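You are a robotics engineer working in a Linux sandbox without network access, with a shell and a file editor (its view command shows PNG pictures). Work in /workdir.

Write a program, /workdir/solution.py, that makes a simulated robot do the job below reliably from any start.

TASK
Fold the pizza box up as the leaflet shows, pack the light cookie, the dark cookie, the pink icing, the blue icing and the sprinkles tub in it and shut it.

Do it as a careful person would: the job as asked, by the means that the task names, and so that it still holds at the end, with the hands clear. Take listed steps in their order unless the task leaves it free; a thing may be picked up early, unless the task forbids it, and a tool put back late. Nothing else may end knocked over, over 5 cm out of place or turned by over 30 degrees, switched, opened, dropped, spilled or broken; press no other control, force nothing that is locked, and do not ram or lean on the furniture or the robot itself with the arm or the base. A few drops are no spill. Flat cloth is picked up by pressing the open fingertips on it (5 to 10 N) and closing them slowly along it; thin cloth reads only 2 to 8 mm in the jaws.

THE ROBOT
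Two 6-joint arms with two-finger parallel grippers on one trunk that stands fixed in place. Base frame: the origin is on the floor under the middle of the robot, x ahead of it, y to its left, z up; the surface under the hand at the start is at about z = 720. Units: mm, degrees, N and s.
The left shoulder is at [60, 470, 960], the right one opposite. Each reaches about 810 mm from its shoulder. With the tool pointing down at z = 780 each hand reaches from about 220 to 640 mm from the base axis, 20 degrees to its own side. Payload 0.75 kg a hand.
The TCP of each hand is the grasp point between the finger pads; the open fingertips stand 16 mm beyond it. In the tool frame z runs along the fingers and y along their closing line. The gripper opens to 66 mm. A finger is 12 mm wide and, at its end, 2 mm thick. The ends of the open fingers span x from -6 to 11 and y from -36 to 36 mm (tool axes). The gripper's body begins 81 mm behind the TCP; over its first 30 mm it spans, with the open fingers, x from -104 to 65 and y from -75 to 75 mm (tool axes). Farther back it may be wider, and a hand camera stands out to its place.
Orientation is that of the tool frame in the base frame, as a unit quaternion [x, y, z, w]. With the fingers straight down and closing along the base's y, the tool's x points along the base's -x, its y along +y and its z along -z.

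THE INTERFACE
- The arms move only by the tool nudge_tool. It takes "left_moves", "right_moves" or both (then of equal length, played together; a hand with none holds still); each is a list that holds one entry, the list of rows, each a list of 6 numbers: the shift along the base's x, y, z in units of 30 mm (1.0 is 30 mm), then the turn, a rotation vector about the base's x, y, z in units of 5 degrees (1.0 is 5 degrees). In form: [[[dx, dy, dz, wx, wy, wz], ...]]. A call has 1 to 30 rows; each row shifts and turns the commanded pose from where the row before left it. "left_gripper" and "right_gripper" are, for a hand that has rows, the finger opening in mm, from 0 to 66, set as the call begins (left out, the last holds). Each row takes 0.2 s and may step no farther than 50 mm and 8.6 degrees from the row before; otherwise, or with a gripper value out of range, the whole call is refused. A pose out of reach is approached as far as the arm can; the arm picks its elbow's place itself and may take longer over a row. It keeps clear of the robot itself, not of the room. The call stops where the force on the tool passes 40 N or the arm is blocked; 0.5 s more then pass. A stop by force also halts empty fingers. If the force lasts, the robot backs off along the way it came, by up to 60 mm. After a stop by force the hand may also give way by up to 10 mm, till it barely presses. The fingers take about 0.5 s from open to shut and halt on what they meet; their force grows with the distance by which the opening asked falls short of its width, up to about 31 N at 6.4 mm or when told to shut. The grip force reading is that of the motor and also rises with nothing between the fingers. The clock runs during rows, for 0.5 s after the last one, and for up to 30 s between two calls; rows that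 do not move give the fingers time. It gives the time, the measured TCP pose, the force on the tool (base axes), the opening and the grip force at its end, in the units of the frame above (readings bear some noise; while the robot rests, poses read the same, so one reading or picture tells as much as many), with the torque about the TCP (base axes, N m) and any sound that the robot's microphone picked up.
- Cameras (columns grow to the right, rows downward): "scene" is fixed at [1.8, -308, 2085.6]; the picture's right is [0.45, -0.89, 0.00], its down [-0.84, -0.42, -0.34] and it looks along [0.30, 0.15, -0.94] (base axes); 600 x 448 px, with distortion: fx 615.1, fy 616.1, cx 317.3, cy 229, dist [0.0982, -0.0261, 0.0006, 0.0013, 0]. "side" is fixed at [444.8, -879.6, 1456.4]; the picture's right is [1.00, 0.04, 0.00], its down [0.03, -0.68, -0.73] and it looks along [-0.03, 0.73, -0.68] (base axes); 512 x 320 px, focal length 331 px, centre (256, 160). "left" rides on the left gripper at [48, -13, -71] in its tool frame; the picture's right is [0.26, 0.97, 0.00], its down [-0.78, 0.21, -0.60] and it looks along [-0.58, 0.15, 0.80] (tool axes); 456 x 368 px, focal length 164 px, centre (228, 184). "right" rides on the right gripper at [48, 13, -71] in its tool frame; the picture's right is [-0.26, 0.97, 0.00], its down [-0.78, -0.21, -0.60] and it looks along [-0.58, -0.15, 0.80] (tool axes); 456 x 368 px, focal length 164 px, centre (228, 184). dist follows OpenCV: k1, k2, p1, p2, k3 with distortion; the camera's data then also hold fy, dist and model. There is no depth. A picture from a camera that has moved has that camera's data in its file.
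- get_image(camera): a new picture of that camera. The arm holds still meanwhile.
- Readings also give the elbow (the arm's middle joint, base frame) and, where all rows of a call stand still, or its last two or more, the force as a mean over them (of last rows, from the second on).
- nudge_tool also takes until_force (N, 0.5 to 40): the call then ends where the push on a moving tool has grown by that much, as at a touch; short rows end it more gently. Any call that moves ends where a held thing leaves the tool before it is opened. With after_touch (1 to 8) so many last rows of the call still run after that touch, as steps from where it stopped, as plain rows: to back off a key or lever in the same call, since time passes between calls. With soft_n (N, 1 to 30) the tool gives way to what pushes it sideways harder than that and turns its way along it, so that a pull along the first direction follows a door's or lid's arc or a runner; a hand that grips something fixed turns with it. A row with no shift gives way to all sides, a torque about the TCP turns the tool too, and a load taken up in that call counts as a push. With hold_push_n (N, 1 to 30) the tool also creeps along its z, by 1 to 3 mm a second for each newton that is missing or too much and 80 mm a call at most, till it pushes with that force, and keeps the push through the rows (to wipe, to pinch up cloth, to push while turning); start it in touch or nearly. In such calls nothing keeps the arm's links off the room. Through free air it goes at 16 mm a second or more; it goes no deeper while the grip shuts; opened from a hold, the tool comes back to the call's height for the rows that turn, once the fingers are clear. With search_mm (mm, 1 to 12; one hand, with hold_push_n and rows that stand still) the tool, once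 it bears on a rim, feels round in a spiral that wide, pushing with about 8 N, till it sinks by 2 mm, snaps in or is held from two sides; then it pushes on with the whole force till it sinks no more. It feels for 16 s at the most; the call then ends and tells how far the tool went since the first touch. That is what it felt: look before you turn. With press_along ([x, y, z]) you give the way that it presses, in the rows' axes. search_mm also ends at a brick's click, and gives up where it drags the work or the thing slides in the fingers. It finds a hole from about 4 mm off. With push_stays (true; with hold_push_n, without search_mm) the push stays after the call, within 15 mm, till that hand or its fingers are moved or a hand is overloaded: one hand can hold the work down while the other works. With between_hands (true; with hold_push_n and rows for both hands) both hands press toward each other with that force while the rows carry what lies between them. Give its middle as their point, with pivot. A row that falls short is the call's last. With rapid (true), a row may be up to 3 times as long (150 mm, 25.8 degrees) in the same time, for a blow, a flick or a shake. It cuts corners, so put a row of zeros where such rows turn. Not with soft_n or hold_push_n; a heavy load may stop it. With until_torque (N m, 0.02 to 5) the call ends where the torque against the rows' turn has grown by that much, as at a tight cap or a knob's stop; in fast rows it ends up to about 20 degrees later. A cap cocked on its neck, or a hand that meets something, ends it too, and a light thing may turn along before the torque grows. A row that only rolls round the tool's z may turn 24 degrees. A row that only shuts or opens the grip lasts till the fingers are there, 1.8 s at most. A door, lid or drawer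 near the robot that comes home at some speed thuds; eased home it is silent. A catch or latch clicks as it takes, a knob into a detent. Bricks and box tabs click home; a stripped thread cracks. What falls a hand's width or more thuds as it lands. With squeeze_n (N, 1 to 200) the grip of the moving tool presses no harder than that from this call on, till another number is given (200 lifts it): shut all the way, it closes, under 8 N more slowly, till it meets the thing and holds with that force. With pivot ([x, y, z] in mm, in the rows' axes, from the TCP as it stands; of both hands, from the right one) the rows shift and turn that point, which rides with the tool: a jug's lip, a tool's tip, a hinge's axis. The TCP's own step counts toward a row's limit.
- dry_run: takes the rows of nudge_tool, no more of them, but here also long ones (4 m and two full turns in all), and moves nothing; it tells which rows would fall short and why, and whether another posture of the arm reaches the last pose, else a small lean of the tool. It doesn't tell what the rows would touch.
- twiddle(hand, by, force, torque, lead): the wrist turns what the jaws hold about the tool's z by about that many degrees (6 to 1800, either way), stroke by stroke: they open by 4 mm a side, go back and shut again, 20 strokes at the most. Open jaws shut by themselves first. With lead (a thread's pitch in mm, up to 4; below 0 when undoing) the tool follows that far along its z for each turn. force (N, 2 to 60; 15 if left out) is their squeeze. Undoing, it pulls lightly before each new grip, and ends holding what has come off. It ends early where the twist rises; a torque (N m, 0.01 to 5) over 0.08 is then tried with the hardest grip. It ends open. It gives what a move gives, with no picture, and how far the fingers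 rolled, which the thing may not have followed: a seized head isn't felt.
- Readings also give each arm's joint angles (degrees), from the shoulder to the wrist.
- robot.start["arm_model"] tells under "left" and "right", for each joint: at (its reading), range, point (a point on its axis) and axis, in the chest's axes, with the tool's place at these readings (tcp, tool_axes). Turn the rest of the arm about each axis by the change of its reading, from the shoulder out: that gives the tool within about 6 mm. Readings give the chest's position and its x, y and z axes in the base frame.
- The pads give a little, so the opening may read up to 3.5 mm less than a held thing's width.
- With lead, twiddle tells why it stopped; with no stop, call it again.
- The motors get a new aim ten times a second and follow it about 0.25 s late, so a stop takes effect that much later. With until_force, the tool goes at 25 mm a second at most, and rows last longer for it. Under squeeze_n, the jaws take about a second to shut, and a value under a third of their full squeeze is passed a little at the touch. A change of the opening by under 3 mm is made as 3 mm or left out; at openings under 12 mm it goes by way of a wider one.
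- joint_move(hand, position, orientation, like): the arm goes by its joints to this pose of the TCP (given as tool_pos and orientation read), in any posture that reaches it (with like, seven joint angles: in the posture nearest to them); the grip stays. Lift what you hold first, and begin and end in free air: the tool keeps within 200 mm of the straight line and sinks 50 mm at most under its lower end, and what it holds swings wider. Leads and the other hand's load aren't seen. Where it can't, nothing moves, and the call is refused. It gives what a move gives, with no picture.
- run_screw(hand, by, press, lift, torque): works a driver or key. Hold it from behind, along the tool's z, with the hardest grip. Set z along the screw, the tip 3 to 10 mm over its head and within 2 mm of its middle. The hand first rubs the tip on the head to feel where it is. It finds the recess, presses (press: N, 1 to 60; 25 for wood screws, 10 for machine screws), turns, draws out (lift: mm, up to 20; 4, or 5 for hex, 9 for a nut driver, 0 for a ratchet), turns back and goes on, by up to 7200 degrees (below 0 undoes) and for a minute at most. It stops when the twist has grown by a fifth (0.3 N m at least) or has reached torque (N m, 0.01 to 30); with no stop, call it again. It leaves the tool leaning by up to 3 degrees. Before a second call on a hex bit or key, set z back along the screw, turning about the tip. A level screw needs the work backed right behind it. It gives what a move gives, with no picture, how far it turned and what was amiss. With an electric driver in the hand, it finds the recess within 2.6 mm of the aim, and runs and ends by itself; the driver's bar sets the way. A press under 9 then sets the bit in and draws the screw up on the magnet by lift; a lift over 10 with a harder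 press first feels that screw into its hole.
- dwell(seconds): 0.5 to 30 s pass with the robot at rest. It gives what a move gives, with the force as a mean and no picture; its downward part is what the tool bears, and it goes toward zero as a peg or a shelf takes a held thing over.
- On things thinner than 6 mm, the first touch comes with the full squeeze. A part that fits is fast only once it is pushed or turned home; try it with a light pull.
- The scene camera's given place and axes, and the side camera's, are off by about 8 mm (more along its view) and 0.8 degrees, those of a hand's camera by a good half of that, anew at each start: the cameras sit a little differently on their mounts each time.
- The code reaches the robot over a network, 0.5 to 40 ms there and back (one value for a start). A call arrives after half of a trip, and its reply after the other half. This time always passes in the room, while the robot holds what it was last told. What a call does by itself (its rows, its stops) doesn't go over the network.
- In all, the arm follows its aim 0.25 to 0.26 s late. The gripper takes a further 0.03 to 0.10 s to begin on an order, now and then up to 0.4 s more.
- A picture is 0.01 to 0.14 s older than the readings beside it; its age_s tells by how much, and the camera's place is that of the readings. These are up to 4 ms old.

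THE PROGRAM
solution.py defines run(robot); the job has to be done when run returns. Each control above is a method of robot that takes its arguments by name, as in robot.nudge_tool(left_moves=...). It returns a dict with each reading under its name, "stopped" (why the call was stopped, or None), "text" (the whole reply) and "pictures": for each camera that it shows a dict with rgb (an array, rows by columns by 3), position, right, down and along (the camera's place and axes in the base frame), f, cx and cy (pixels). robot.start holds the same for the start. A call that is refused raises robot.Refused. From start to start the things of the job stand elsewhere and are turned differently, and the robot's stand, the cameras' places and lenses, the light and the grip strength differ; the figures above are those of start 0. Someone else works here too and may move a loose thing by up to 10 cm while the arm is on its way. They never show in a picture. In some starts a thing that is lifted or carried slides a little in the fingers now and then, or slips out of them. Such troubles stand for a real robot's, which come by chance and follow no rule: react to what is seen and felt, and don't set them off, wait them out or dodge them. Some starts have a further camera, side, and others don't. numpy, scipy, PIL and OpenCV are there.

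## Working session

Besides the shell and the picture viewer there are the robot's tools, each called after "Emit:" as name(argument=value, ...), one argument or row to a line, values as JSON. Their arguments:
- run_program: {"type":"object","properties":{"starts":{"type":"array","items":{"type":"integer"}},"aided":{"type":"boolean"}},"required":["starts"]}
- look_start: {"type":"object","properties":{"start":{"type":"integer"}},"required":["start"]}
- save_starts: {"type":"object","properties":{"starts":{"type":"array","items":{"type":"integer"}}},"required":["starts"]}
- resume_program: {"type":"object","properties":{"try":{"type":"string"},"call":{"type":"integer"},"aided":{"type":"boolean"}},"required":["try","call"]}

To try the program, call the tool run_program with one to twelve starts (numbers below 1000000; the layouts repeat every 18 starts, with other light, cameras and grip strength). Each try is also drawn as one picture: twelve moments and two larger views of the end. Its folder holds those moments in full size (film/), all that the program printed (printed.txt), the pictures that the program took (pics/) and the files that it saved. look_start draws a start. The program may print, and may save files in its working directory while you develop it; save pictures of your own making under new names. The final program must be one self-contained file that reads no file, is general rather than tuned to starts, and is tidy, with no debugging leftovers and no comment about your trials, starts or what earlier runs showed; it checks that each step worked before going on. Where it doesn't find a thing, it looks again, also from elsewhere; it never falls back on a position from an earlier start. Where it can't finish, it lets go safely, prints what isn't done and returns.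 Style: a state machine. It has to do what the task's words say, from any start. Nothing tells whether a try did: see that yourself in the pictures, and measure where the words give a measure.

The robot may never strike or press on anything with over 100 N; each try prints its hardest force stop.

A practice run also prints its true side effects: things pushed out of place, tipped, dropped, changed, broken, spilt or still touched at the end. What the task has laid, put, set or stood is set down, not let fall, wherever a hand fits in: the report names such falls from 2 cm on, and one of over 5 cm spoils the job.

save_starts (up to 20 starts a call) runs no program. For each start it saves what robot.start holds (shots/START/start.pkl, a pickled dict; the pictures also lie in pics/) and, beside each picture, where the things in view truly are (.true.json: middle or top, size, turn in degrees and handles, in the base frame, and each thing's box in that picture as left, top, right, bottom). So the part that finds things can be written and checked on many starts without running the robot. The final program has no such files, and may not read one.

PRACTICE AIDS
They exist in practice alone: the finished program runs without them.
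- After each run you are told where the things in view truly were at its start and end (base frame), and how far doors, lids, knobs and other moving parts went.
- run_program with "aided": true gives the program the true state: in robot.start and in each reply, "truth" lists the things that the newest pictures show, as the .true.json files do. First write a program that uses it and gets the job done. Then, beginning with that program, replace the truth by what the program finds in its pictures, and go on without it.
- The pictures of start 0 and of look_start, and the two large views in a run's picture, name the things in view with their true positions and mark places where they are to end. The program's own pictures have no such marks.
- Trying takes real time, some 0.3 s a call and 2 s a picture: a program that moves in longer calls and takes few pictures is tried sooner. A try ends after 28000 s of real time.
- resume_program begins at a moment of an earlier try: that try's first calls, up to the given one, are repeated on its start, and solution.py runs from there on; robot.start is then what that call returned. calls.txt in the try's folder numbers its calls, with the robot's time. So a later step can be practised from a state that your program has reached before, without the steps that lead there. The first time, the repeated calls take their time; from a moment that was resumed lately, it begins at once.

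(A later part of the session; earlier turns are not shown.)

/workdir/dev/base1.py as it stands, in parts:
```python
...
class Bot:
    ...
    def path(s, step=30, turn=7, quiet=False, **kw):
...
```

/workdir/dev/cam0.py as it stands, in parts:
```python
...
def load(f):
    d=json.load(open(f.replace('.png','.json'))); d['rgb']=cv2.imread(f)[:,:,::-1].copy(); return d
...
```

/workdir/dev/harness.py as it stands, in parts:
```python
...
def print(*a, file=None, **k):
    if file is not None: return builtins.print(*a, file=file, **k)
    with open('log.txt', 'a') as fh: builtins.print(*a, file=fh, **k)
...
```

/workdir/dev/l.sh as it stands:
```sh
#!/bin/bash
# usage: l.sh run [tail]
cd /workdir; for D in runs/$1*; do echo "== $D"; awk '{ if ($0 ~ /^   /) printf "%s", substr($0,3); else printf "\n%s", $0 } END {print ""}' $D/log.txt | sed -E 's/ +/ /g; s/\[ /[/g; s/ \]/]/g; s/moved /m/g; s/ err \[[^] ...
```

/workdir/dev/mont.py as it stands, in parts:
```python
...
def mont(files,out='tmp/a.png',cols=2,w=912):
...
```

```bash
cd /workdir; dev/l.sh 061_start1 60; for s in 6 3 8; do dev/l.sh 061_start$s 100 | sed -n '/fold_ear/,$p' | grep -v 'e \[.*g  ' ; done
```

```text
== runs/061_start1

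#82 survey [376.3 -149.5 145.9] [0.9 2.1 0.3] longer 1.3 m[3 3 0]
#84 move_blank [405. -325. 162.] m[-3 79 -10]
#94 move_blank [405. -325. 162.] m[6 12 -2]
#104 lift_side 1 m[-16 -24 -14] sN=51(-2) eNf=-1(-1)
#139 move_blank [405. -325. 162.] m[16 -9 -12]
#149 move_blank [405. -325. 162.] m[27 -6 -7]
#159 stand_side 1 145
#169 STOP 8 (right hand): the force on the tool passed its limit at 40 N (the reading
sides: the right hand was stopped m[18 -5 -1] sN=52(-1) eNf=-1(-1) eNb=-0(+1)
#180 move_blank [405. -325. 162.] m[14 -4 -3]
#190 stand_side 1 145 m[-4 4 0] sN=87(-3) eNf=-10(+7) eNb=-10(+8)
#212 lift_side -1 m[15 -9 1] sF=78(-0) eFf=1(-0)
#247 stand_side -1 145 m[5 -4 1] sF=83(-0) eFf=-1(-0) eFb=-1(-2)
#269 move_box [412. -385. 187.] m[2 1 0]
#279 fold_ear 1 -1 m[-11 -13 -7] sN=87(-1) eNf=86(-1)
#303 fold_ear -1 -1 m[16 -11 8] sF=83(-1) eFf=87(-1)
#327 fold_ear 1 1 m[-85 24 39] sN=87(-2) eNb=59(-0) eFf=87(+5)
#351 move_box [412. -385. 187.] m[2 -4 1]
#361 fold_ear 1 1 m[-1 -1 0] sN=87(-0) eNb=91(+1)
#383 fold_ear -1 1 m[11 10 -5] sF=83(-1) eFb=88(+1)
#407 tip_over -1 m[1 0 0] fr=26(+1)
#426 raise_front m[3 -1 0] fr=50(+2)
#445 roll_front m[6 -3 1] fr=52(+1) ri=57(-4) in=14(+5)
#472 lock_front
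#474 r [36 299 232] e [-1 1 2] F [0 0 -7] g 64.0 65.9 0.1 fr=52? ri=57? in=14? eNf=86? eFf=87? sN=87 sF=83? d[2 -1 0] t0
#476 r [36 298 268] e [0 0 -2] F [1 1 -8] g 65.9 0.0 fr=52? ri=57? in=14? eNf=86? eFf=87? sN=87 sF=83? d[2 -1 0] t0
#480 r [-1 -133 70] e [-1 0 0] F [-3 -4 7] g 65.9 0.1 fr=52 ri=58 in=14 eNf=86 eFf=87 sN=87 sF=83 d[1 -1 0] t0
#482 r [0 -112 64] e [0 -2 0] F [-14 -11 -4] g 65.9 0.0 fr=60 ri=70 in=16 eNf=86 eFf=87 sN=87 sF=83 d[2 -4 0] t0
#484 r [0 -86 40] e [0 -1 2] F [-2 -4 15] g 65.9 0.0 fr=82 ri=84 in=27 eNf=93 eFf=103 sN=90 sF=92 d[2 -5 0] t0
#486 r [-2 -80 42] e [-2 -4 5] F [-13 -9 1] g 43.77742684230255 46.2 6.7 fr=82 ri=78 in=35 eNf=89 eFf=102 sN=88 sF=92 d[5 -1 0] t0
#488 r [-3 -81 41] e [-3 -3 11] F [16 8 23] g 40.43819657062371 43.5 8.6 fr=83 ri=74 in=42 eNf=89 eFf=101 sN=88 sF=92 d[5 -1 0] t0
#490 r [-3 -81 35] e [-3 -1 12] F [15 9 25] g 35.80040717545167 34.3 2.4 fr=88 ri=47 in=81 eNf=89 eFf=101 sN=88 sF=92 d[5 -1 0] t0
#492 r [-6 -83 31] e [-6 0 13] F [14 9 26] g 30.05026864081522 30.5 12.0 fr=91 ri=36 in=98 eNf=96 eFf=100 sN=88 sF=92 d[7 1 0] t0
#494 r [-2 -87 16] e [-2 0 1] F [3 2 -1] g 23.41865242582239 23.5 0.9 fr=88 ri=78 in=81 eNf=90 eFf=90 sN=88 sF=88 d[6 0 0] t0
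#494 STOP 1 (right hand): the held thing left the tool; the commanded pose is now the
#496 r [-1 -89 14] e [-1 1 1] F [11 8 11] g 16.171821839187725 17.3 9.1 fr=89 ri=79 in=89 eNf=90 eFf=90 sN=88 sF=88 d[5 -1 0] t0
#498 r [1 -95 14] e [2 -1 0] F [2 2 -8] g 0.0 8.4 27.4 fr=90 ri=72 in=108 eNf=90 eFf=90 sN=88 sF=88 d[3 1 0] t0
#500 r [0 -95 15] e [1 -2 0] F [3 2 -8] g 0.0 8.4 27.5 fr=90 ri=72 in=108 eNf=90 eFf=90 sN=88 sF=88 d[3 1 0] t0
#502 r [2 -94 14] e [2 1 -1] F [-12 -6 -4] g 8.4 29.0 fr=90 ri=74 in=106 eNf=90 eFf=90 sN=89 sF=88 d[3 1 1] t0
#504 r [2 -95 13] e [1 0 -1] F [-10 -6 -5] g 8.9 29.7 fr=90 ri=78 in=103 eNf=90 eFf=90 sN=89 sF=89 d[3 1 1] t0
#506 r [2 -95 15] e [1 0 0] F [-12 -8 1] g 9.7 32.7 fr=90 ri=80 in=101 eNf=90 eFf=90 sN=89 sF=89 d[3 1 0] t1
#506 heard: click, click
#508 r [1 -94 14] e [1 1 -1] F [-11 -4 -3] g 40.0 39.7 0.0 fr=90 ri=80 in=99 eNf=90 eFf=90 sN=89 sF=89 d[3 1 0] t0
#510 r [1 -93 68] e [1 2 -2] F [3 3 -9] g 39.7 0.0 fr=90 ri=80 in=99 eNf=90 eFf=90 sN=89 sF=89 d[3 1 0] t0 m[3 1 0] fr=90(+1) ri=80(-1) in=99(+2) eNf=90(-3) eFf=90(+9) m[
#526 end done cpu 43
#224 fold_ear 1 -1 m[0 -1 0] sN=84(+1) eNf=91(-0)
#248 fold_ear -1 -1 m[4 -4 2] sF=83(-1) eFf=89(+6)
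#272 fold_ear 1 1 m[-52 20 23] sN=85(-1) eNb=73(-1)
#296 move_box [412. -385. 187.] m[1 1 0]
#306 fold_ear 1 1 m[-2 0 0] sN=85(+1) eNb=91(+1)
#327 fold_ear -1 1 m[27 23 -15] sF=83(-0) eFb=82(+0)
#351 move_box [412. -385. 187.] m[1 1 0]
#361 fold_ear -1 1 m[4 1 -2] sF=83(-0) eFb=91(+1)
#382 tip_over -1 m[-3 -1 0] fr=26(+0)
#401 raise_front m[-2 -1 -1] fr=50(+1)
#420 roll_front m[6 -8 -1] fr=52(+0) ri=58(-1) in=17(+2) eFf=88(+5)
#447 lock_front
#449 r [37 288 233] e [0 2 3] F [-1 0 -6] g 64.0 65.6 0.1 fr=52? ri=58? in=17? eNf=88? eFf=88? sN=85 sF=83 d[0 -1 0] t0
#451 r [37 288 271] e [0 2 1] F [1 -1 -8] g 65.6 0.0 fr=52? ri=58? in=17? eNf=88? eFf=88? sN=85 sF=83? d[0 -1 0] t0
#455 r [0 -131 68] e [0 -1 0] F [-3 -4 5] g 65.6 0.1 fr=52 ri=59 in=17 eNf=88 eFf=88 sN=84 sF=83 d[0 -1 0] t0
#457 r [0 -110 62] e [0 -1 0] F [-13 -9 -4] g 65.6 0.0 fr=60 ri=70 in=19 eNf=88 eFf=88 sN=84 sF=83 d[0 -5 0] t0
#459 r [-1 -87 39] e [-1 -2 3] F [-6 -6 16] g 65.8 0.9 fr=81 ri=78 in=37 eNf=98 eFf=101 sN=92 sF=92 d[1 -5 0] t0
#461 r [-3 -78 40] e [-3 -2 4] F [-12 -8 1] g 43.777426842302596 45.8 6.5 fr=82 ri=72 in=44 eNf=97 eFf=101 sN=91 sF=92 d[3 -3 0] t0
#463 r [-4 -79 36] e [-4 -1 6] F [12 6 19] g 40.43819657062379 41.4 1.8 fr=85 ri=55 in=70 eNf=92 eFf=100 sN=87 sF=92 d[4 -2 0] t0
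#465 r [-3 -81 24] e [-3 -1 1] F [8 5 6] g 35.80040717545169 46.3 0.0 fr=87 ri=60 in=75 eNf=89 eFf=92 sN=86 sF=89 d[4 -2 0] t0
#467 r [-4 -83 19] e [-4 0 1] F [4 4 7] g 30.05026864081524 28.3 0.8 fr=88 ri=74 in=78 eNf=89 eFf=89 sN=88 sF=88 d[4 -2 0] t0
#469 r [-2 -86 14] e [-2 1 -1] F [10 5 7] g 23.41865242582238 23.5 0.3 fr=88 ri=81 in=80 eNf=90 eFf=90 sN=88 sF=88 d[3 -2 0] t0
#471 r [-3 -89 14] e [-3 1 1] F [8 6 11] g 16.171821839187714 17.6 7.2 fr=89 ri=79 in=88 eNf=90 eFf=90 sN=89 sF=88 d[3 -1 0] t0
#473 r [-4 -94 16] e [-1 0 1] F [3 2 -6] g 0.0 8.3 24.8 fr=90 ri=72 in=108 eNf=90 eFf=90 sN=88 sF=88 d[4 0 -1] t0
#475 r [-4 -94 16] e [-1 0 1] F [2 1 -7] g 0.0 8.3 24.6 fr=90 ri=72 in=108 eNf=90 eFf=90 sN=88 sF=88 d[5 0 -1] t0
#477 r [-3 -94 15] e [1 0 0] F [-12 -6 -6] g 8.4 24.4 fr=90 ri=75 in=105 eNf=90 eFf=90 sN=89 sF=89 d[5 0 0] t1
#479 r [-4 -94 16] e [0 0 0] F [-13 -6 -6] g 8.8 25.4 fr=90 ri=78 in=102 eNf=90 eFf=90 sN=89 sF=89 d[5 0 0] t1
#481 r [-4 -94 17] e [0 0 1] F [-11 -6 -2] g 9.3 27.8 fr=90 ri=80 in=101 eNf=90 eFf=90 sN=89 sF=89 d[5 0 0] t1
#481 heard: click, click
#483 r [-4 -94 17] e [0 0 1] F [2 1 -1] g 40.0 40.4 0.2 fr=90 ri=80 in=99 eNf=90 eFf=90 sN=89 sF=89 d[5 0 0] t0
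#485 r [-5 -94 71] e [-1 0 0] F [1 2 -9] g 40.4 0.1 fr=90 ri=80 in=99 eNf=90 eFf=90 sN=89 sF=89 d[5 0 0] t0 m[5 0 0] fr=90(+1) ri=80(+1) in=99(+1) eNf=90(+2) eFf=90(+3) m
#501 end done cpu 41
#234 fold_ear 1 -1 m[-25 -24 -16] sN=84(-0) eNf=68(+24)
#258 move_box [412. -385. 187.] m[2 2 0]
#268 fold_ear 1 -1 m[-8 -3 -2] sN=84(+1) eNf=90(-0)
#290 fold_ear -1 -1 m[2 -3 2] sF=83(-1) eFf=90(-1)
#314 fold_ear 1 1 m[-10 6 5] sN=84(+1) eNb=88(+1)
#338 fold_ear -1 1 m[6 5 -3] sF=83(-1) eFb=89(+2)
#362 tip_over -1 m[-5 -4 -1] fr=26(+1)
#381 raise_front m[0 -1 0] fr=50(+1)
#400 roll_front m[3 -5 0] fr=52(+2) ri=57(-4) in=14(+3)
#427 lock_front
#429 r [36 292 231] e [0 2 1] F [-1 0 -8] g 64.0 65.9 0.0 fr=52? ri=57? in=14? eNf=88? eFf=88? sN=84 sF=83? d[-1 -2 0] t0
#433 r [-1 -131 70] e [-1 1 1] F [-3 -2 7] g 65.9 0.1 fr=52 ri=58 in=14 eNf=88 eFf=88 sN=84 sF=83 d[-1 -2 0] t0
#435 r [0 -110 62] e [0 0 -2] F [-14 -9 -5] g 65.9 0.1 fr=60 ri=72 in=16 eNf=88 eFf=88 sN=84 sF=83 d[0 -4 0] t0
#437 r [0 -84 39] e [0 1 2] F [-4 -4 17] g 65.9 0.0 fr=83 ri=82 in=29 eNf=101 eFf=104 sN=91 sF=92 d[0 -5 0] t0
#439 r [-3 -79 41] e [-3 -2 5] F [-11 -8 2] g 43.77742684230255 46.1 7.4 fr=84 ri=76 in=36 eNf=99 eFf=104 sN=91 sF=92 d[3 -1 0] t0
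#441 r [-6 -79 39] e [-6 -2 9] F [19 8 25] g 40.43819657062373 42.9 6.5 fr=85 ri=63 in=55 eNf=96 eFf=103 sN=89 sF=92 d[4 -1 0] t0
#443 r [-7 -79 33] e [-7 1 9] F [12 7 26] g 35.80040717545161 37.1 2.7 fr=90 ri=38 in=89 eNf=92 eFf=103 sN=84 sF=92 d[5 0 0] t0
#445 r [-7 -81 31] e [-7 2 13] F [18 12 30] g 30.05026864081525 32.0 16.5 fr=91 ri=30 in=103 eNf=92 eFf=100 sN=84 sF=92 d[5 0 0] t0
#447 r [-2 -88 15] e [-2 -1 0] F [2 1 0] g 23.418652425822398 22.4 1.0 fr=88 ri=73 in=88 eNf=90 eFf=90 sN=88 sF=88 d[3 0 0] t0
#447 STOP 1 (right hand): the held thing left the tool; the commanded pose is now the
#449 r [-2 -88 14] e [-2 2 1] F [-7 1 13] g 16.17182183918773 16.0 5.2 fr=89 ri=75 in=94 eNf=90 eFf=90 sN=88 sF=88 d[4 -2 0] t0
#451 r [-2 -94 16] e [0 -1 1] F [5 2 -7] g 0.0 8.3 30.1 fr=90 ri=72 in=108 eNf=90 eFf=90 sN=88 sF=88 d[3 1 0] t0
#453 r [-2 -94 16] e [0 -1 1] F [4 1 -7] g 0.0 8.3 29.9 fr=90 ri=72 in=108 eNf=90 eFf=90 sN=88 sF=88 d[4 1 0] t0
#455 r [-1 -94 14] e [2 0 -2] F [-13 -6 -7] g 8.3 31.0 fr=90 ri=75 in=106 eNf=90 eFf=90 sN=89 sF=89 d[3 1 0] t0
#457 r [-1 -94 14] e [1 0 -2] F [-14 -6 -6] g 8.6 32.0 fr=90 ri=78 in=103 eNf=90 eFf=90 sN=89 sF=89 d[3 0 1] t0
#459 r [-1 -94 15] e [1 1 -1] F [-12 -6 -3] g 9.3 33.3 fr=90 ri=80 in=100 eNf=90 eFf=90 sN=89 sF=89 d[3 0 0] t1
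#459 heard: click, click
#461 r [-1 -94 15] e [1 1 -1] F [-5 -2 -4] g 40.0 40.3 0.0 fr=90 ri=80 in=99 eNf=90 eFf=90 sN=89 sF=89 d[3 0 0] t0
#463 r [0 -95 69] e [2 0 -2] F [2 2 -11] g 40.3 0.1 fr=90 ri=80 in=99 eNf=90 eFf=90 sN=89 sF=89 d[3 0 0] t0 m[3 0 0] fr=90(+2) ri=80(+2) in=99(+1) eNf=90(+0) eFf=90(+1) m
#479 end done cpu 42
#234 fold_ear 1 -1 m[-4 -5 -3] sN=87(-5) eNf=88(+10)
#258 fold_ear -1 -1 m[1 -1 1] sF=83(+0) eFf=91(-1)
#282 fold_ear 1 1 m[-8 5 3] sN=87(+0) eNb=89(+2)
#306 fold_ear -1 1 m[9 9 -5] sF=83(-0) eFb=88(+1)
#330 tip_over -1 m[0 0 0] fr=26(-1)
#349 raise_front m[1 -1 0] fr=50(+3)
#368 roll_front m[8 -10 0] fr=52(+1) ri=57(-1) in=18(+1) eFf=87(+6)
#395 lock_front
#397 r [25 293 230] e [-1 1 0] F [0 -1 -8] g 64.0 66.1 0.0 fr=52? ri=57? in=18? eNf=87? eFf=87? sN=87 sF=83? d[1 -1 0] t0
#401 r [0 -130 68] e [0 0 0] F [-3 -4 6] g 66.1 0.1 fr=52 ri=57 in=18 eNf=87 eFf=87 sN=87 sF=83 d[1 -1 0] t0
#403 r [1 -110 61] e [1 -1 -1] F [-13 -11 -6] g 66.1 0.1 fr=63 ri=68 in=20 eNf=87 eFf=87 sN=87 sF=83 d[1 -3 0] t0
#405 r [0 -88 38] e [0 -2 3] F [-5 -5 16] g 66.1 0.1 fr=82 ri=80 in=34 eNf=91 eFf=101 sN=89 sF=92 d[1 -3 0] t0
#407 r [-2 -79 40] e [-2 -3 4] F [-13 -8 -1] g 43.777426842302575 44.7 3.0 fr=83 ri=76 in=41 eNf=89 eFf=100 sN=88 sF=92 d[4 -2 0] t0
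#409 r [-2 -80 38] e [-2 -2 9] F [13 6 21] g 40.43819657062375 43.5 11.3 fr=83 ri=73 in=46 eNf=89 eFf=99 sN=88 sF=92 d[4 -2 0] t0
#411 r [-3 -81 33] e [-3 -1 9] F [16 8 23] g 35.800407175451625 33.6 1.3 fr=88 ri=47 in=85 eNf=89 eFf=99 sN=88 sF=92 d[4 -2 0] t0
#413 r [0 -83 19] e [0 0 0] F [11 7 6] g 30.05026864081521 29.9 0.3 fr=88 ri=75 in=75 eNf=89 eFf=89 sN=88 sF=88 d[4 -2 0] t0
#415 r [-1 -87 16] e [-1 0 1] F [11 7 9] g 23.418652425822334 22.0 1.0 fr=88 ri=81 in=80 eNf=90 eFf=90 sN=88 sF=88 d[3 -1 0] t0
#417 r [-1 -90 13] e [-1 0 1] F [-1 -1 0] g 16.171821839187746 16.5 2.8 fr=89 ri=76 in=94 eNf=90 eFf=90 sN=88 sF=88 d[4 0 0] t0
#417 STOP 1 (right hand): the held thing left the tool; the commanded pose is now the
#419 r [0 -93 14] e [1 1 0] F [3 3 0] g 0.0 8.4 29.0 fr=90 ri=72 in=108 eNf=90 eFf=90 sN=88 sF=88 d[3 0 0] t0
#421 r [-1 -93 14] e [0 0 0] F [4 2 -1] g 0.0 8.1 29.3 fr=90 ri=72 in=108 eNf=90 eFf=90 sN=88 sF=88 d[3 0 0] t0
#423 r [0 -93 13] e [1 0 -1] F [-15 -7 -3] g 8.4 29.9 fr=90 ri=75 in=105 eNf=90 eFf=90 sN=89 sF=89 d[3 0 0] t0
#425 r [1 -93 13] e [2 0 -2] F [-13 -7 -5] g 8.7 31.6 fr=90 ri=78 in=102 eNf=90 eFf=90 sN=89 sF=89 d[3 -1 0] t0
#427 r [0 -93 15] e [1 0 1] F [-12 -6 0] g 9.6 33.2 fr=90 ri=80 in=100 eNf=90 eFf=90 sN=89 sF=89 d[3 -1 0] t1
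#427 heard: click, click
#429 r [0 -92 15] e [1 1 1] F [-9 -5 -3] g 40.0 39.4 0.1 fr=90 ri=80 in=99 eNf=90 eFf=90 sN=89 sF=89 d[3 -1 0] t0
#431 r [-1 -92 68] e [0 1 -1] F [1 1 -10] g 39.4 0.0 fr=90 ri=80 in=99 eNf=90 eFf=90 sN=89 sF=89 d[3 -1 0] t0 m[3 -1 0] fr=90(+3) ri=80(-4) in=99(+4) eNf=90(-8) eFf=90(+1
#447 end done cpu 39
```

```bash
cd /workdir; for r in 047 051; do echo "## $r"; sed -n '/^def run(robot)/,$p' runs/${r}_start13/solution.py | tail -n 32; done; grep -n "^def at\|^def tool\|^def Rz\|def end\|def P(\|def tip" -A3 runs/051_start13/solution.py | head -50; sed -n 1,22p runs/061_start1/stops.txt | grep right_
```

```text
## 047
def run(robot):
    s = Job(robot); a, b = s.a, s.b; MUTE[:] = ['front', 'inner', 'side', 'ear', 'top']
    s.move_box((385, -130), 180, -1); s.flap(top=118, rest=70, r=24, low=16); s.move_box((375, -90), 180, -1)
    s.look(); t0 = s.ang('back wall'); l0 = s.ang('lid')
    P = rod(s, s.P(0, -93, 49.7), -20, 45); b.grip(30, squeeze_n=200); b.jump(P[0] + 50 * Z, P[1]); b.line(*P); b.follow([P], push=-10 * Z); b.show('pin')
    Ps = [lidpose(s, t0, l0, 225, 25), lidpose(s, t0, l0, 160, 25)] + [lidpose(s, t, 0, 160, np.interp(t, (t0, 55), (18, 0))) for t in np.linspace(t0, 90, 15)]
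    a.grip(30, squeeze_n=200); a.jump(Ps[0][0] + 100 * Z, Ps[0][1]); a.line(*Ps[0]); a.line(*Ps[1]); a.follow(Ps[2:]); a.pic('side'); a.show('90')
    a.follow([lidpose(s, 90, t, 160 - t) for t in np.linspace(0, 38, 10)]); a.pic('side'); a.show('38')
    for t in (44, 52, 62): a.line(*lidpose(s, 90, t, 160 - t)); a.pic('side'); a.show(t)
    a.pic('left')
## 051
def run(robot):
    s = Job(robot); a, b = s.a, s.b; MUTE[:] = ['front', 'inner', 'side', 'ear', 'top', 'wing']
    def see(t, arm=b): arm.pic('side'); print(t, arm.tip().round(), boxtext(arm.log[-1][1]))
    s.look(); a.grip(0, 2)
    def plan(fl): return [rear(s, 62 + 6 * u, 98 - 30 * u, 64 + 14 * u, 90 * u, 0, fl) for u in np.linspace(0, 1, 16)] + [flat(s, 69, fl), flat(s, 92, fl)]
    fl, = best('right', plan, [(1,), (-1,)]); Ps = plan(fl)
    a.follow(Ps[:16], push=-2 * Z); see('slid', a)
    for g in (15, 30, 45, 60): a.line(*rear(s, 68, 68, 78, 90, g, fl), grip=g)
    a.line(*flat(s, 69, fl), turn=3); a.follow([flat(s, 69, fl)], push=-12 * Z); see('flat', a)
    f, = best('left', lambda f: [horn(s, -135, 90, 55, f), horn(s, -84, 48, 55, f)], [(1,), (-1,)])
    b.shift(3 * Z, push=0 * Z, grip=0); b.shift(-70 * b.aim()[1][:, 2]); b.jump(*horn(s, -140, 95, 55, f)); b.line(*horn(s, -120, 78, 55, f)); see('ready')
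    b.line(*horn(s, -100, 66, 55, f), step=5, push=2 * s.B[:, 1]); see('half')
    b.line(*horn(s, -83, 55, 55, f), step=5, push=3 * s.B[:, 1]); b.settle(); see('over')
    for tl in (74, 78, 82, 85): a.line(*flat(s, tl, fl), turn=2); see(tl, a)
    b.pic('left')
    b.shift(-70 * b.aim()[1][:, 2], push=0 * Z); see('off'); a.line(*flat(s, 93, fl), turn=2); see('pressed', a); s.hold(10)
    b.shift(150 * Z); a.shift(150 * Z, push=0 * Z); see('free', a); s.hold(30); see('end', a); a.pic('scene')
12:def Rz(a): c,s=np.cos(np.radians(a)),np.sin(np.radians(a)); return np.array([[c,-s,0],[s,c,0],[0,0,1]])
13-TM=np.array([[0,0,1],[0,1,0],[-1,0,0.]])
14-DOWN = np.diag([-1., 1., -1.])
15-def joints(h,r):
--
62:    def tip(s, side=0):
63-        p, R = s.pose(); return p + R @ A(4, side * s.last[s.h + '_finger_gap'] / 2, 16)
64-    def solve(s, p, R):
65-        assert margin(s.h, p, R) > -3, (p, ik(s.h, p, R))
--
119:def tool(y, z):
120-    z = unit(z); y = unit(y - z * (y @ z)); return np.c_[np.cross(y, z), y, z]
121:def at(p, R, y=0): return p - R @ A(4, y, 16), R
122-OFF13 = {'right': [-0.71,-0.61,0.51,2.88,-0.52,1.05], 'left': [1.8,-1.27,1.65,-4.29,-0.07,-1.84]}
123-import glob, os
124-_KEYS = ('q', 'way', 'push', 'trim', 'cmd', 'gap')
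--
186:    def P(s, *v): return s.c + s.B @ A(*v)
187-    def goto(s, P, up=70, arm=None):
188-        a = arm or s.a
189-        a.jump(P[0] + up * Z, P[1])
--
193:        def P(t, h, x=21): return H.hand(H.pt(x, h), t, side, flip)
194-        s.goto(P(-2, 0))
195-        for t in (-2, -1, -3):
196-            a.line(*P(t, 6), push=0 * Z); a.settle()
--
218:        def P(t, side, flip, a=23): return H.hand(H.o + a * H.ray(t) - 1.0 * H.ray(90 + t), t, side, flip)
219-        side, flip = best('right', lambda b, f: [P(t, b, f) for t in range(0, 47, 3)], [(b, f) for b in (10, -10) for f in (1, -1)])
220-        s.pinch(H, flip, side)
221-        for k in range(3):
--
241:        def P(t, flip): return at(o + r * H.ray(t) + z * Z, tool(flip * H.ray(90 + t), -Z))
242-        flip, = best('right', lambda f: [P(t, f) for t in np.linspace(t0, top, 12)], [(1,), (-1,)])
243-        a.grip(30); s.goto(P(t0, flip)); a.line(*P(t0, flip)); a.grip(0, 3)
244-        a.follow([P(t0, flip)], push=-push * Z)
--
255:    def end(s, sy, x=0): return Hinge(s.P(x, sy * 96.5, 1.5), sy * s.B[:, 1], Z)
256:    def tip_over(s, sy, top=50, x=60):
257-        a = s.a; s.look(); H = s.end(sy, x)
258:        def P(t, f): return H.hand(H.o - 3.2 * H.ray(t) + 19 * H.ray(90 + t), t, *f)
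259-        f, = best('right', lambda f: [P(-t, f) for t in range(0, top + 1, 5)], [((b, f),) for b in (0, 12, -12) for f in (1, -1)])
260-        a.grip(30); s.goto(P(0, f)); a.line(*P(0, f)); a.grip(0, 3); a.follow([P(0, f)], push=-9 * Z)
261-        a.follow([P(-t, f) for t in np.linspace(0, top, 14)]); s.hold(); a.show('tipped'); a.pic('side', 'scene')
--
319:        def P(sl, w, psi, f, back=0):
320-            H = s.lidhinge(sg, sl, 292); L = s.B @ Rx(sl); ca, sa = cs(psi)
321-            p, R = at(H.o + r * H.ray(w), tool(f * H.ray(w + 90), -ca * L[:, 1] - sa * H.ray(w))); return p + back * L[:, 1], R
322-        def plan(psi, f): return [P(s0, w0, psi, f, 55), P(s0, w0, psi, f), P(s0 + up, w0, psi, f, -2)] + [P(s0 + up, w, psi, f, -2) for w in np.linspace(w0, top, 25)]
right_tool_pos: [362.9, -295.1, 774.4]
right_orientation: [-0.571, 0.81, 0.107, -0.076]
right_ft_force: [11.1, 0.8, 3.5]
right_moment: [-0.15, 0.21, -0.11]
right_finger_gap: 4.3
right_finger_force: 32.3
right_joint angles: [24.1, 27.9, 0.0, 112.2, 13.2, 51.8, -55.6]
right_elbow: [236.0, -391.0, 1196.9]
```

```bash
cd /workdir; for r in 047 051; do echo "## $r"; cut -c1-210 runs/${r}_start13/printed.txt | tail -n 34; done; ls runs/051_start13 runs/051_start13/film
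```

```text
## 047
restored /workdir/runs/045_start13/state.pkl 700.2
   option (1,) 15.5
708.9 carried r [ 478 -131  743] e [ 0 -1 -1] Fz 3 g 1.9 33.1  | [386, -130, 724] 180 t0 bw=21.7 llw=88.7
   option (0, -1) 22.0
718.6 shut r [ 384 -464  813] e [-1  1 -2] Fz 5 g 1.9 31.4  | [370, -151, 722] 179 t0 bw=23.1 llw=89.0 l=-1.9 lf=5.6 rlw=91.0
722.3 100 r [ 386 -438  810] e [1 0 0] Fz 3 g 1.9 31.7  | [372, -129, 725] 180 t2 bw=21.6 llw=89.0 lf=94.7 rlw=91.0
734.2 over r [ 386 -430  805] e [ 2  2 -0] Fz 3 g 1.9 31.2  | [367, -121, 725] 180 t2 bw=21.1 llw=89.0 lf=113.9 rlw=91.0
740.2 out r [ 386 -444  887] e [ 1 -0  0] Fz -9 g 35.8 0.1  | [370, -139, 721] 180 t0 bw=25.2 llw=89.0 l=-0.8 lf=65.5 rlw=91.0
   option (1,) 11.6
748.6 carried r [467 -92 744] e [-0 -2 -0] Fz 2 g 1.9 33.3  | [375, -90, 724] 179 t0 bw=25.1 llw=89.0
756.9 pin l [378   1 776] e [ 1 -3  4] Fz 11 g 30.0 0.0  | [376, -91, 721] 179 t0 bw=24.5
766.6 90 r [ 375 -192  929] e [ 1 -1  1] Fz 2 g 29.8 0.0  | [376, -91, 722] 179 t0 llw=88.9 l=8.8 lf=65.5 rlw=91.0
769.1 38 r [ 376 -117  867] e [ 1 -0  1] Fz 2 g 29.8 0.1  | [376, -91, 721] 179 t0 llw=88.9 l=36.7 lf=65.5 rlw=91.0
769.9 44 r [ 376 -112  855] e [ 0 -1  1] Fz 3 g 29.8 0.0  | [376, -91, 721] 179 t0 bw=90.5 llw=88.9 l=42.5 lf=65.5 rlw=91.0
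770.6 52 r [ 376 -106  839] e [ 1 -0  1] Fz 4 g 29.8 0.3  | [376, -91, 721] 179 t0 bw=90.5 llw=88.9 l=50.4 lf=65.5 rlw=91.0
771.4 62 r [ 376 -102  821] e [ 1 -1  1] Fz 5 g 30.0 0.2  | [376, -91, 721] 179 t0 bw=90.5 llw=88.9 l=59.9 lf=65.5 rlw=91.0
## 051
restored /workdir/runs/047_start13/state.pkl 771.4
   option (-1,) 22.0
slid [ 378. -124.  803.] | [376, -91, 721] 179 t0 bw=84.5 l=70.9 lf=62.7
flat [ 377. -155.  791.] | [378, -89, 721] 180 t0 bw=86.7 l=67.9 lf=67.7
   option (-1,) 10.9
ready [378.  28. 801.] | [375, -91, 721] 182 t0 bw=88.8 l=66.5 lf=67.2
half [378.   7. 789.] | [375, -91, 721] 182 t0 bw=88.8 l=66.5 lf=67.6
over [378.  -7. 777.] | [375, -92, 721] 181 t0 bw=88.4 l=66.6 lf=92.4
74 [ 376. -153.  786.] | [376, -91, 721] 181 t0 bw=90.5 l=70.7 lf=105.9
78 [ 376. -155.  780.] | [375, -92, 721] 181 t0 bw=86.5 l=81.6 lf=108.4
82 [ 376. -154.  779.] | [376, -92, 721] 181 t0 bw=86.5 l=84.0 lf=111.4
85 [ 377. -154.  779.] | [377, -92, 721] 181 t0 bw=86.7 l=85.2 lf=110.7
off [371.  33. 834.] | [375, -92, 721] 181 t0 bw=87.2 l=88.4 lf=89.9
Traceback (most recent call last):
  File "solution.py", line 397, in run
    b.shift(-70 * b.aim()[1][:, 2], push=0 * Z); see('off'); a.line(*flat(s, 93, fl), turn=2); see('pressed', a); s.hold(10)
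                                                             ~~~~~~^^^^^^^^^^^^^^^^^^^^^^^^^^
  File "solution.py", line 96, in line
    return s.follow([(a + (b - a) * t - rv(w * t) @ R0 @ about, rv(w * t) @ R0) for t in ts], **kw)
           ~~~~~~~~^^^^^^^^^^^^^^^^^^^^^^^^^^^^^^^^^^^^^^^^^^^^^^^^^^^^^^^^^^^^^^^^^^^^^^^^^^^^^^^^
  File "solution.py", line 90, in follow
    return s.send(s.rows([s.solve(*P) for P in poses], [s.push + (f - s.push) * (k + 1) / n for k in range(n)]), **kw)
                          ~~~~~~~^^^^
  File "solution.py", line 65, in solve
    assert margin(s.h, p, R) > -3, (p, ik(s.h, p, R))
           ^^^^^^^^^^^^^^^^^^^^^^
AssertionError: (array([ 372.2, -153.9,  789.6]), array([ 46.8,  32.2,  97.9,  -4.4,  48.7, 175.3]))
runs/051_start13:
calls.txt
film
film.png
pics
printed.txt
solution.py
state.pkl

runs/051_start13/film:
00_771s.png
01_771s.png
02_771s.png
03_771s.png
04_771s.png
05_771s.png
06_771s.png
07_771s.png
08_771s.png
09_803s.png
10_803s.png
11_803s.png
```

```bash
cd /workdir; ls runs/047_start13/pics | tail -14 | tr '\n' ' '; ls runs/051_start13/pics | grep png | tr '\n' ' '; ls runs/05[23]*/pics | grep png | tr '\n' ' '; cat dev/mont.py; cut -c1-200 runs/052*/printed.txt | tail; cut -c1-200 runs/053*/printed.txt | tail
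```

```text
503_side.json 503_side.png 513_side.json 513_side.png 515_side.json 515_side.png 517_side.json 517_side.png 519_side.json 519_side.png 521_side.json 521_side.png 522_left.json 522_left.png 524_scene.png 525_side.png 528_side.png 535_side.png 540_side.png 542_side.png 547_side.png 549_side.png 551_side.png 553_side.png 555_side.png 556_left.png 558_side.png 561_side.png 564_side.png 565_scene.png 566_side.png 570_side.png 573_side.png 576_side.png 578_side.png 579_scene.png 000_left.png 000_right.png 000_scene.png 000_side.png 003_scene.png 006_right.png 010_right.png 013_right.png 017_right.png 020_right.png 024_right.png 027_right.png 031_right.png 034_right.png 038_right.png 041_right.png 045_right.png 049_right.png 053_right.png 057_left.png 061_left.png 064_left.png 068_left.png 071_left.png 075_left.png 079_left.png 082_left.png 086_left.png 089_left.png 092_scene.png 000_left.png 000_right.png 000_scene.png 000_side.png 003_scene.png 006_right.png 010_right.png 013_right.png 017_right.png 020_right.png 024_right.png 027_right.png 031_right.png 034_right.png 038_right.png 042_right.png 045_right.png 049_right.png 053_right.png 058_left.png 061_left.png 065_left.png 068_left.png 072_left.png 075_left.png 079_left.png 082_left.png 086_left.png 090_left.png 092_scene.png 000_left.png 000_right.png 000_scene.png 000_side.png 003_scene.png 006_right.png 010_right.png 014_right.png 017_right.png 021_right.png 024_right.png 028_right.png 031_right.png 035_right.png 038_right.png 042_right.png 045_right.png 049_right.png 053_right.png 058_left.png 061_left.png 065_left.png 068_left.png 072_left.png 075_left.png 079_left.png 082_left.png 086_left.png 090_left.png 092_scene.png 000_left.png 000_right.png 000_scene.png 000_side.png 003_scene.png 006_right.png 010_right.png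 013_right.png 017_right.png 020_right.png 024_right.png 027_right.png 031_right.png 034_right.png 038_right.png 041_right.png 045_right.png 049_right.png 052_right.png 057_left.png 061_left.png 064_left.png 068_left.png 071_left.png 075_left.png 078_left.png 082_left.png 085_left.png 089_left.png 091_scene.png 000_left.png 000_right.png 000_scene.png 000_side.png 003_scene.png 006_right.png 010_right.png 013_right.png 017_right.png 020_right.png 024_right.png 028_right.png 031_right.png 035_right.png 038_right.png 042_right.png 045_right.png 049_right.png 052_right.png 057_left.png 061_left.png 064_left.png 067_left.png 071_left.png 074_left.png 078_left.png 081_left.png 085_left.png 088_left.png 091_scene.png 000_left.png 000_right.png 000_scene.png 000_side.png 003_scene.png 006_right.png 010_right.png 013_right.png 017_right.png 021_right.png 024_right.png 028_right.png 031_right.png 035_right.png 039_right.png 042_right.png 046_right.png 049_right.png 053_right.png 057_left.png 061_left.png 064_left.png 068_left.png 071_left.png 075_left.png 078_left.png 082_left.png 085_left.png 089_left.png 091_scene.png import sys,glob
from PIL import Image, ImageDraw
def mont(files,out='tmp/a.png',cols=2,w=912):
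    ims=[Image.open(f).convert('RGB') for f in files]
    ims=[im.resize((w,int(im.height*w/im.width)),Image.LANCZOS) for im in ims]
    h=max(im.height for im in ims); rows=(len(ims)+cols-1)//cols
    W=Image.new('RGB',(w*cols,h*rows))
    for j,(im,f) in enumerate(zip(ims,files)):
        d=ImageDraw.Draw(im); d.rectangle((0,0,110,12),fill=0); d.text((2,0),f.split('/')[-1],fill=(255,255,0))
        W.paste(im,((j%cols)*w,(j//cols)*h))
    W.save(out)
if __name__=='__main__':
    mont(sys.argv[4:],sys.argv[1],int(sys.argv[2]),int(sys.argv[3]))
restored /workdir/runs/051_start13/state.pkl 802.8
free [ 376. -150.  878.] | [375, -92, 721] 181 t0 bw=87.0 llw=88.7 l=88.7 lf=89.6 rlw=90.7
15 [ 378. -148.  883.] | [375, -92, 721] 181 t0 bw=87.0 llw=88.7 l=88.7 lf=89.6 rlw=90.7
pressed [372. -24. 771.] | [375, -93, 721] 181 t0 bw=87.8 llw=88.7 l=94.2 lf=85.6 rlw=90.6
free [373. -23. 923.] | [374, -91, 721] 181 t0 bw=87.5 llw=88.7 l=94.6 lf=85.2
30 [373. -23. 923.] | [374, -91, 721] 181 t0 bw=87.5 llw=88.7 l=94.6 rlw=90.6
60 [373. -23. 923.] | [374, -91, 721] 181 t0 bw=87.5 llw=88.7 l=94.6 rlw=90.6
25 25 [ 419.  -229.9  166.3] [411.0, -230.0, 721.0] 166.0
left []
right [(0, 0.6, 0.0), (0, 0.1, 0.1), (0, -0.5, -0.5)]
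25 25 [ 518.7 -305.   189.4] [516.0, -304.0, 721.0] 189.0
left []
right [(0, -0.5, -0.5), (0, -0.1, -0.1), (0, 0.3, -0.2)]
25 25 [ 401.4 -178.1  153.5] [401.0, -181.0, 721.0] 153.0
left []
the right hand was stopped
right [(0, 1.3, 1.3), (0, 1.4, 1.4)]
```

```bash
cd /workdir; mkdir -p tmp/cr; python3 - <<'E'
from PIL import Image
import sys
sys.path.insert(0,'dev')
from mont import mont
fs=['runs/047_start13/pics/%s_side.png'%k for k in ('503','513','521')]+['runs/051_start13/pics/%s_side.png'%k for k in ('528','535','540','547','549','555')]
out=[]
for f in fs:
    o='tmp/cr/'+f.split('/')[-1]; Image.open(f).crop((150,50,310,190)).save(o); out.append(o)
mont(out,'tmp/a.png',3,480)
E
```

```text
(no output)
```

View /workdir/tmp/a.png

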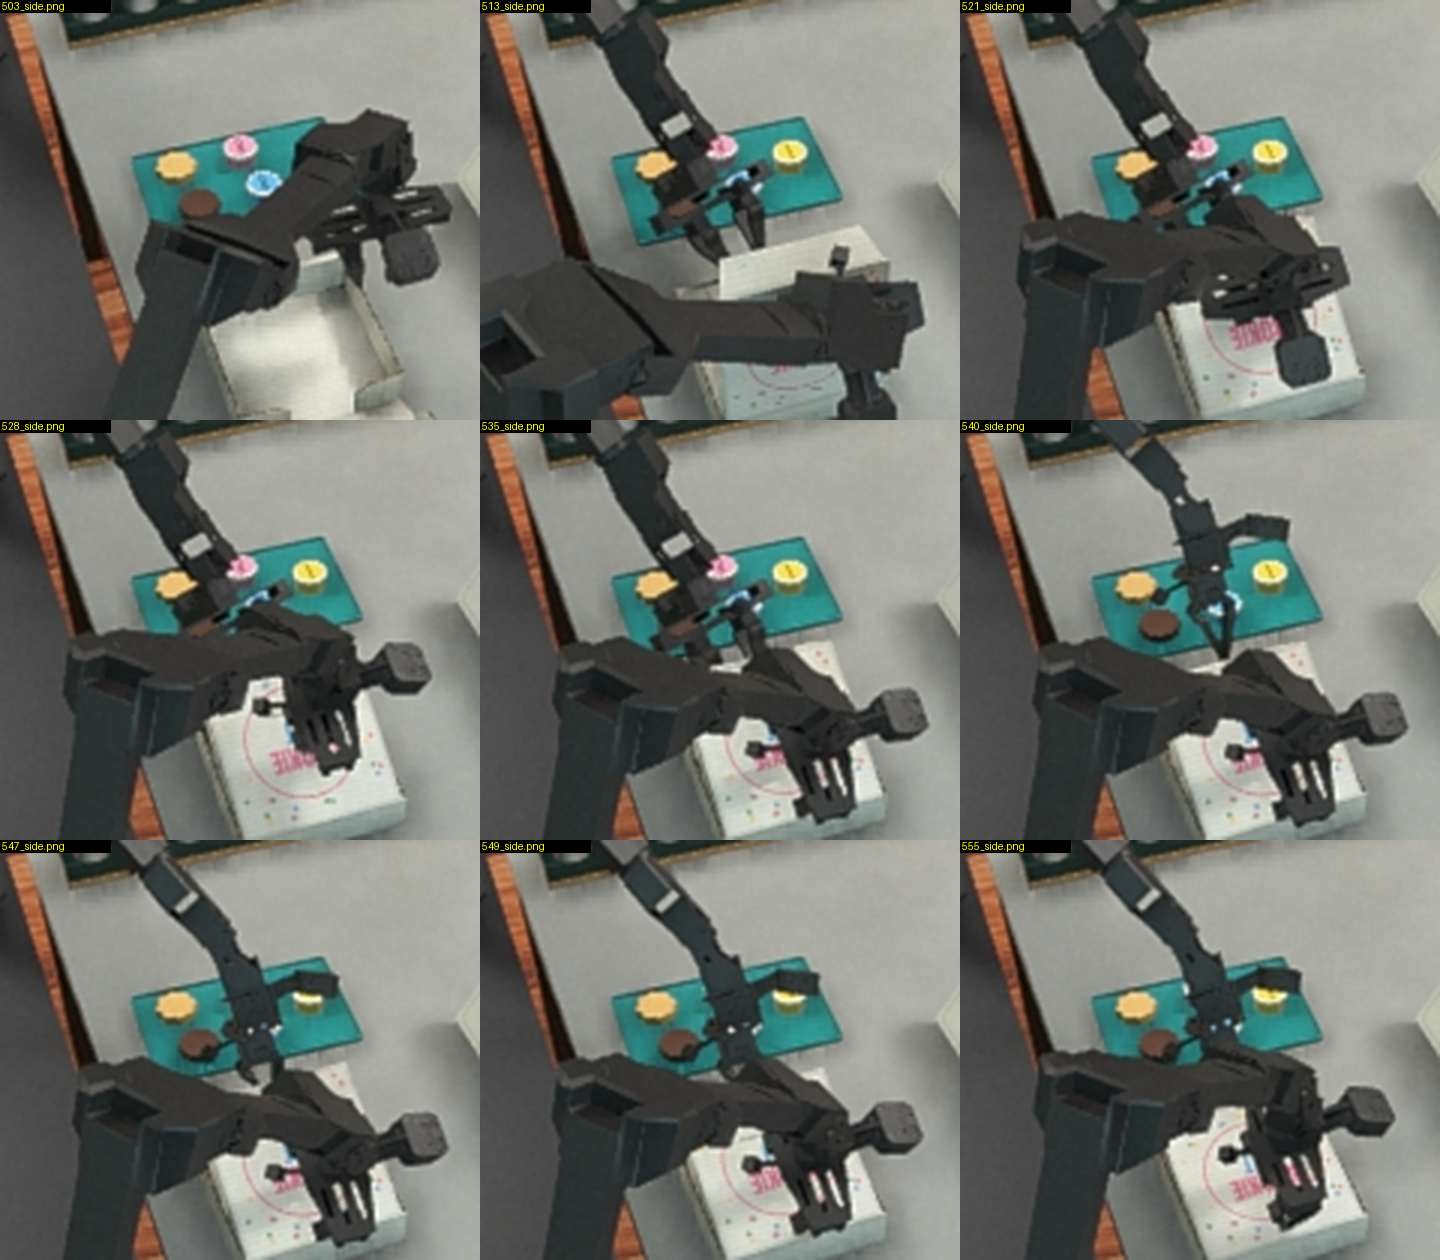

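```bash
cd /workdir; ls shots | tr '\n' ' '; ls shots/1 shots/1/pics; python3 - <<'E'
import json,glob,sys,numpy as np
from PIL import Image
sys.path.insert(0,'dev')
from mont import mont
out=[];sizes={}
for d in sorted(glob.glob('shots/*'),key=lambda s:int(s.split('/')[1]))[:20]:
    f=glob.glob(d+'/pics/*scene.png')[0]; T=json.load(open(f.replace('.png','.true.json')))
    T=T if isinstance(T,list) else T.get('things',T)
    b=[t for t in T if 'cookie' in t['name'] or 'icing' in t['name'] or 'tub' in t['name']]
    for t in b: sizes.setdefault(t['name'],set()).add(tuple(np.round(t['size'])))
    key=[k for k in b[0] if 'box' in k][0]
    c=np.mean([t[key] for t in b],0); cx,cy=(c[0]+c[2])/2,(c[1]+c[3])/2
    o='tmp/cr/s%s.png'%d.split('/')[1]; Image.open(f).crop((cx-75,cy-75,cx+75,cy+75)).save(o); out.append(o)
print(sizes); mont(out,'tmp/a.png',5,300)
E
```

```text
0 1 10 11 12 13 14 15 16 17 2 3 4 5 6 7 8 9 shots/1:
pics
start.pkl

shots/1/pics:
000_left.json
000_left.png
000_left.true.json
000_right.json
000_right.png
000_right.true.json
000_scene.json
000_scene.png
000_scene.true.json
000_side.json
000_side.png
000_side.true.jsonTraceback (most recent call last):
  File "<stdin>", line 12, in <module>
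KeyError: 'box'
```

View /workdir/tmp/a.png

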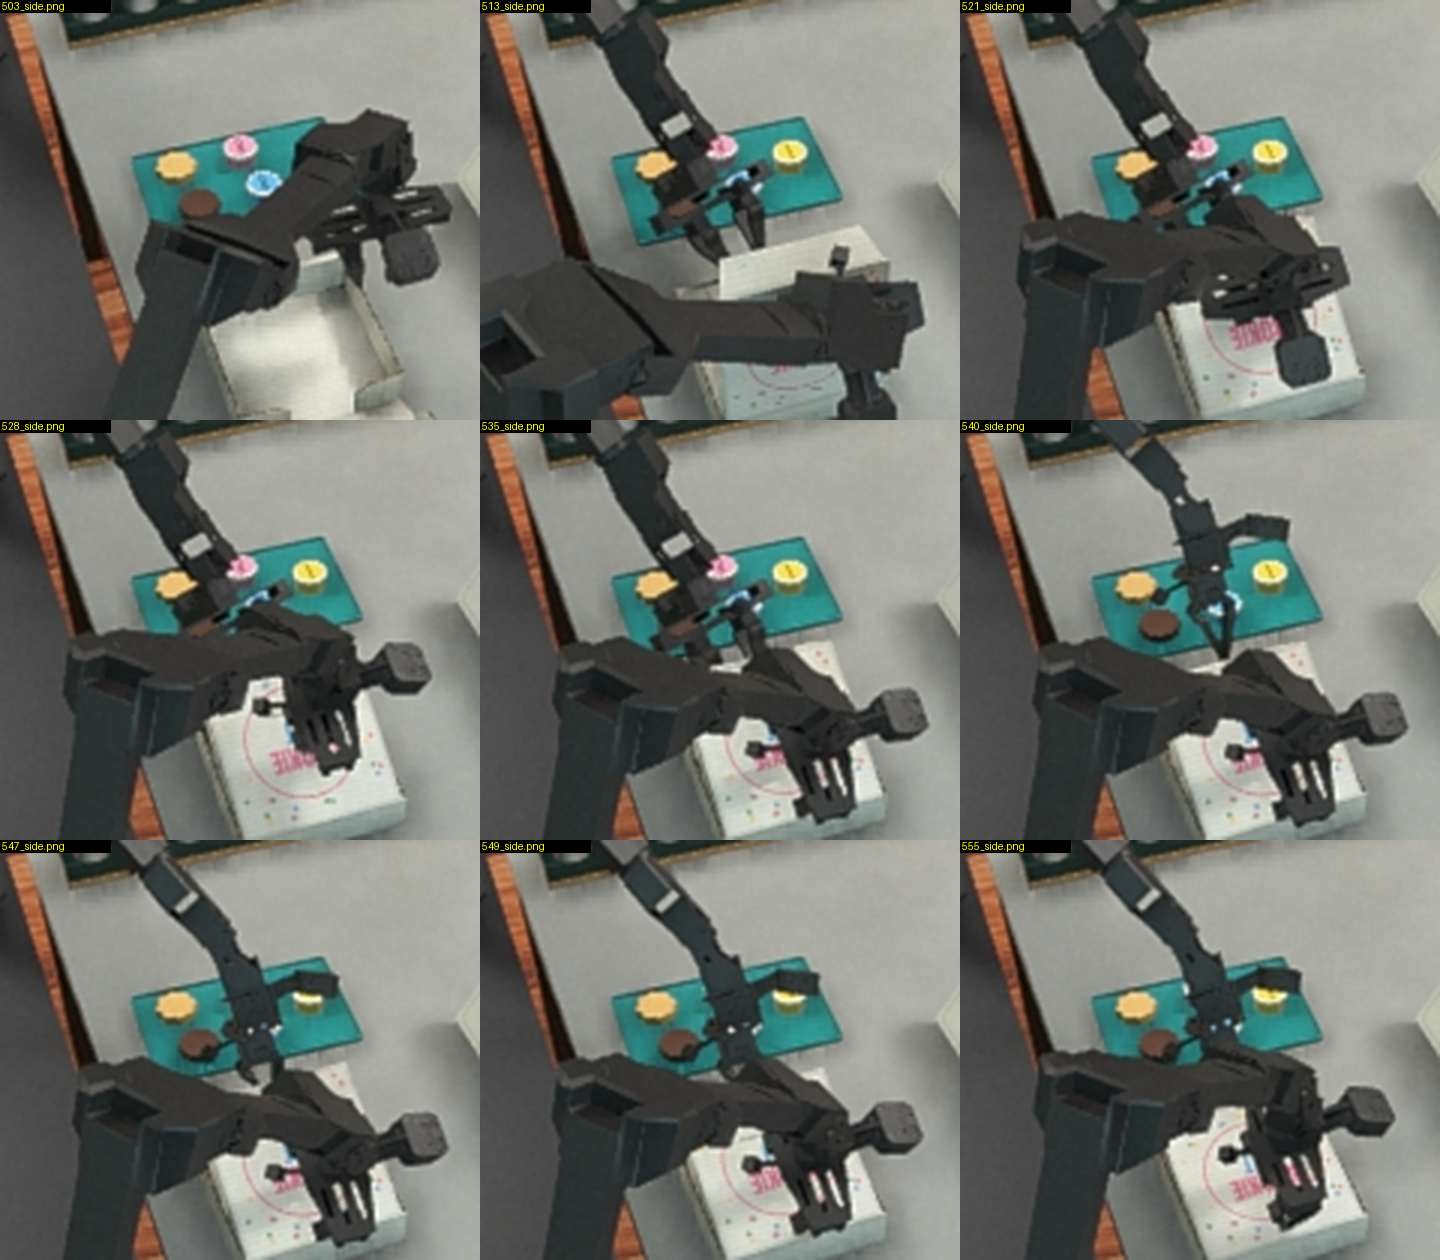

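```bash
cd /workdir; python3 - <<'E'
import json,glob,sys,numpy as np
from PIL import Image
sys.path.insert(0,'dev')
from mont import mont
out=[];sizes={}
for d in sorted(glob.glob('shots/*'),key=lambda s:int(s.split('/')[1]))[:20]:
    for f in glob.glob(d+'/pics/*.true.json'):
        T=json.load(open(f)); T=T if isinstance(T,list) else T.get('things',T)
        for t in T:
            if 'pizza' not in t['name']: sizes.setdefault(t['name'],set()).add(tuple(int(x) for x in np.round(t['size'])))
print(sizes)
fs=[glob.glob(f'runs/{r}/pics/003_scene.png')[0] for r in ('061_start1','061_start3','061_start6','061_start8','059_start11','059_start13')]
mont(fs,'tmp/a.png',3,600)
E
```

```text
{'light cookie': {(54, 54, 16)}, 'dark cookie': {(54, 54, 16)}, 'pink icing': {(42, 42, 23)}, 'blue icing': {(42, 42, 23)}, 'sprinkles tub': {(42, 42, 23)}, 'teal party tray': {(170, 270, 10)}, 'lighting board': {(660, 290, 94)}}
```

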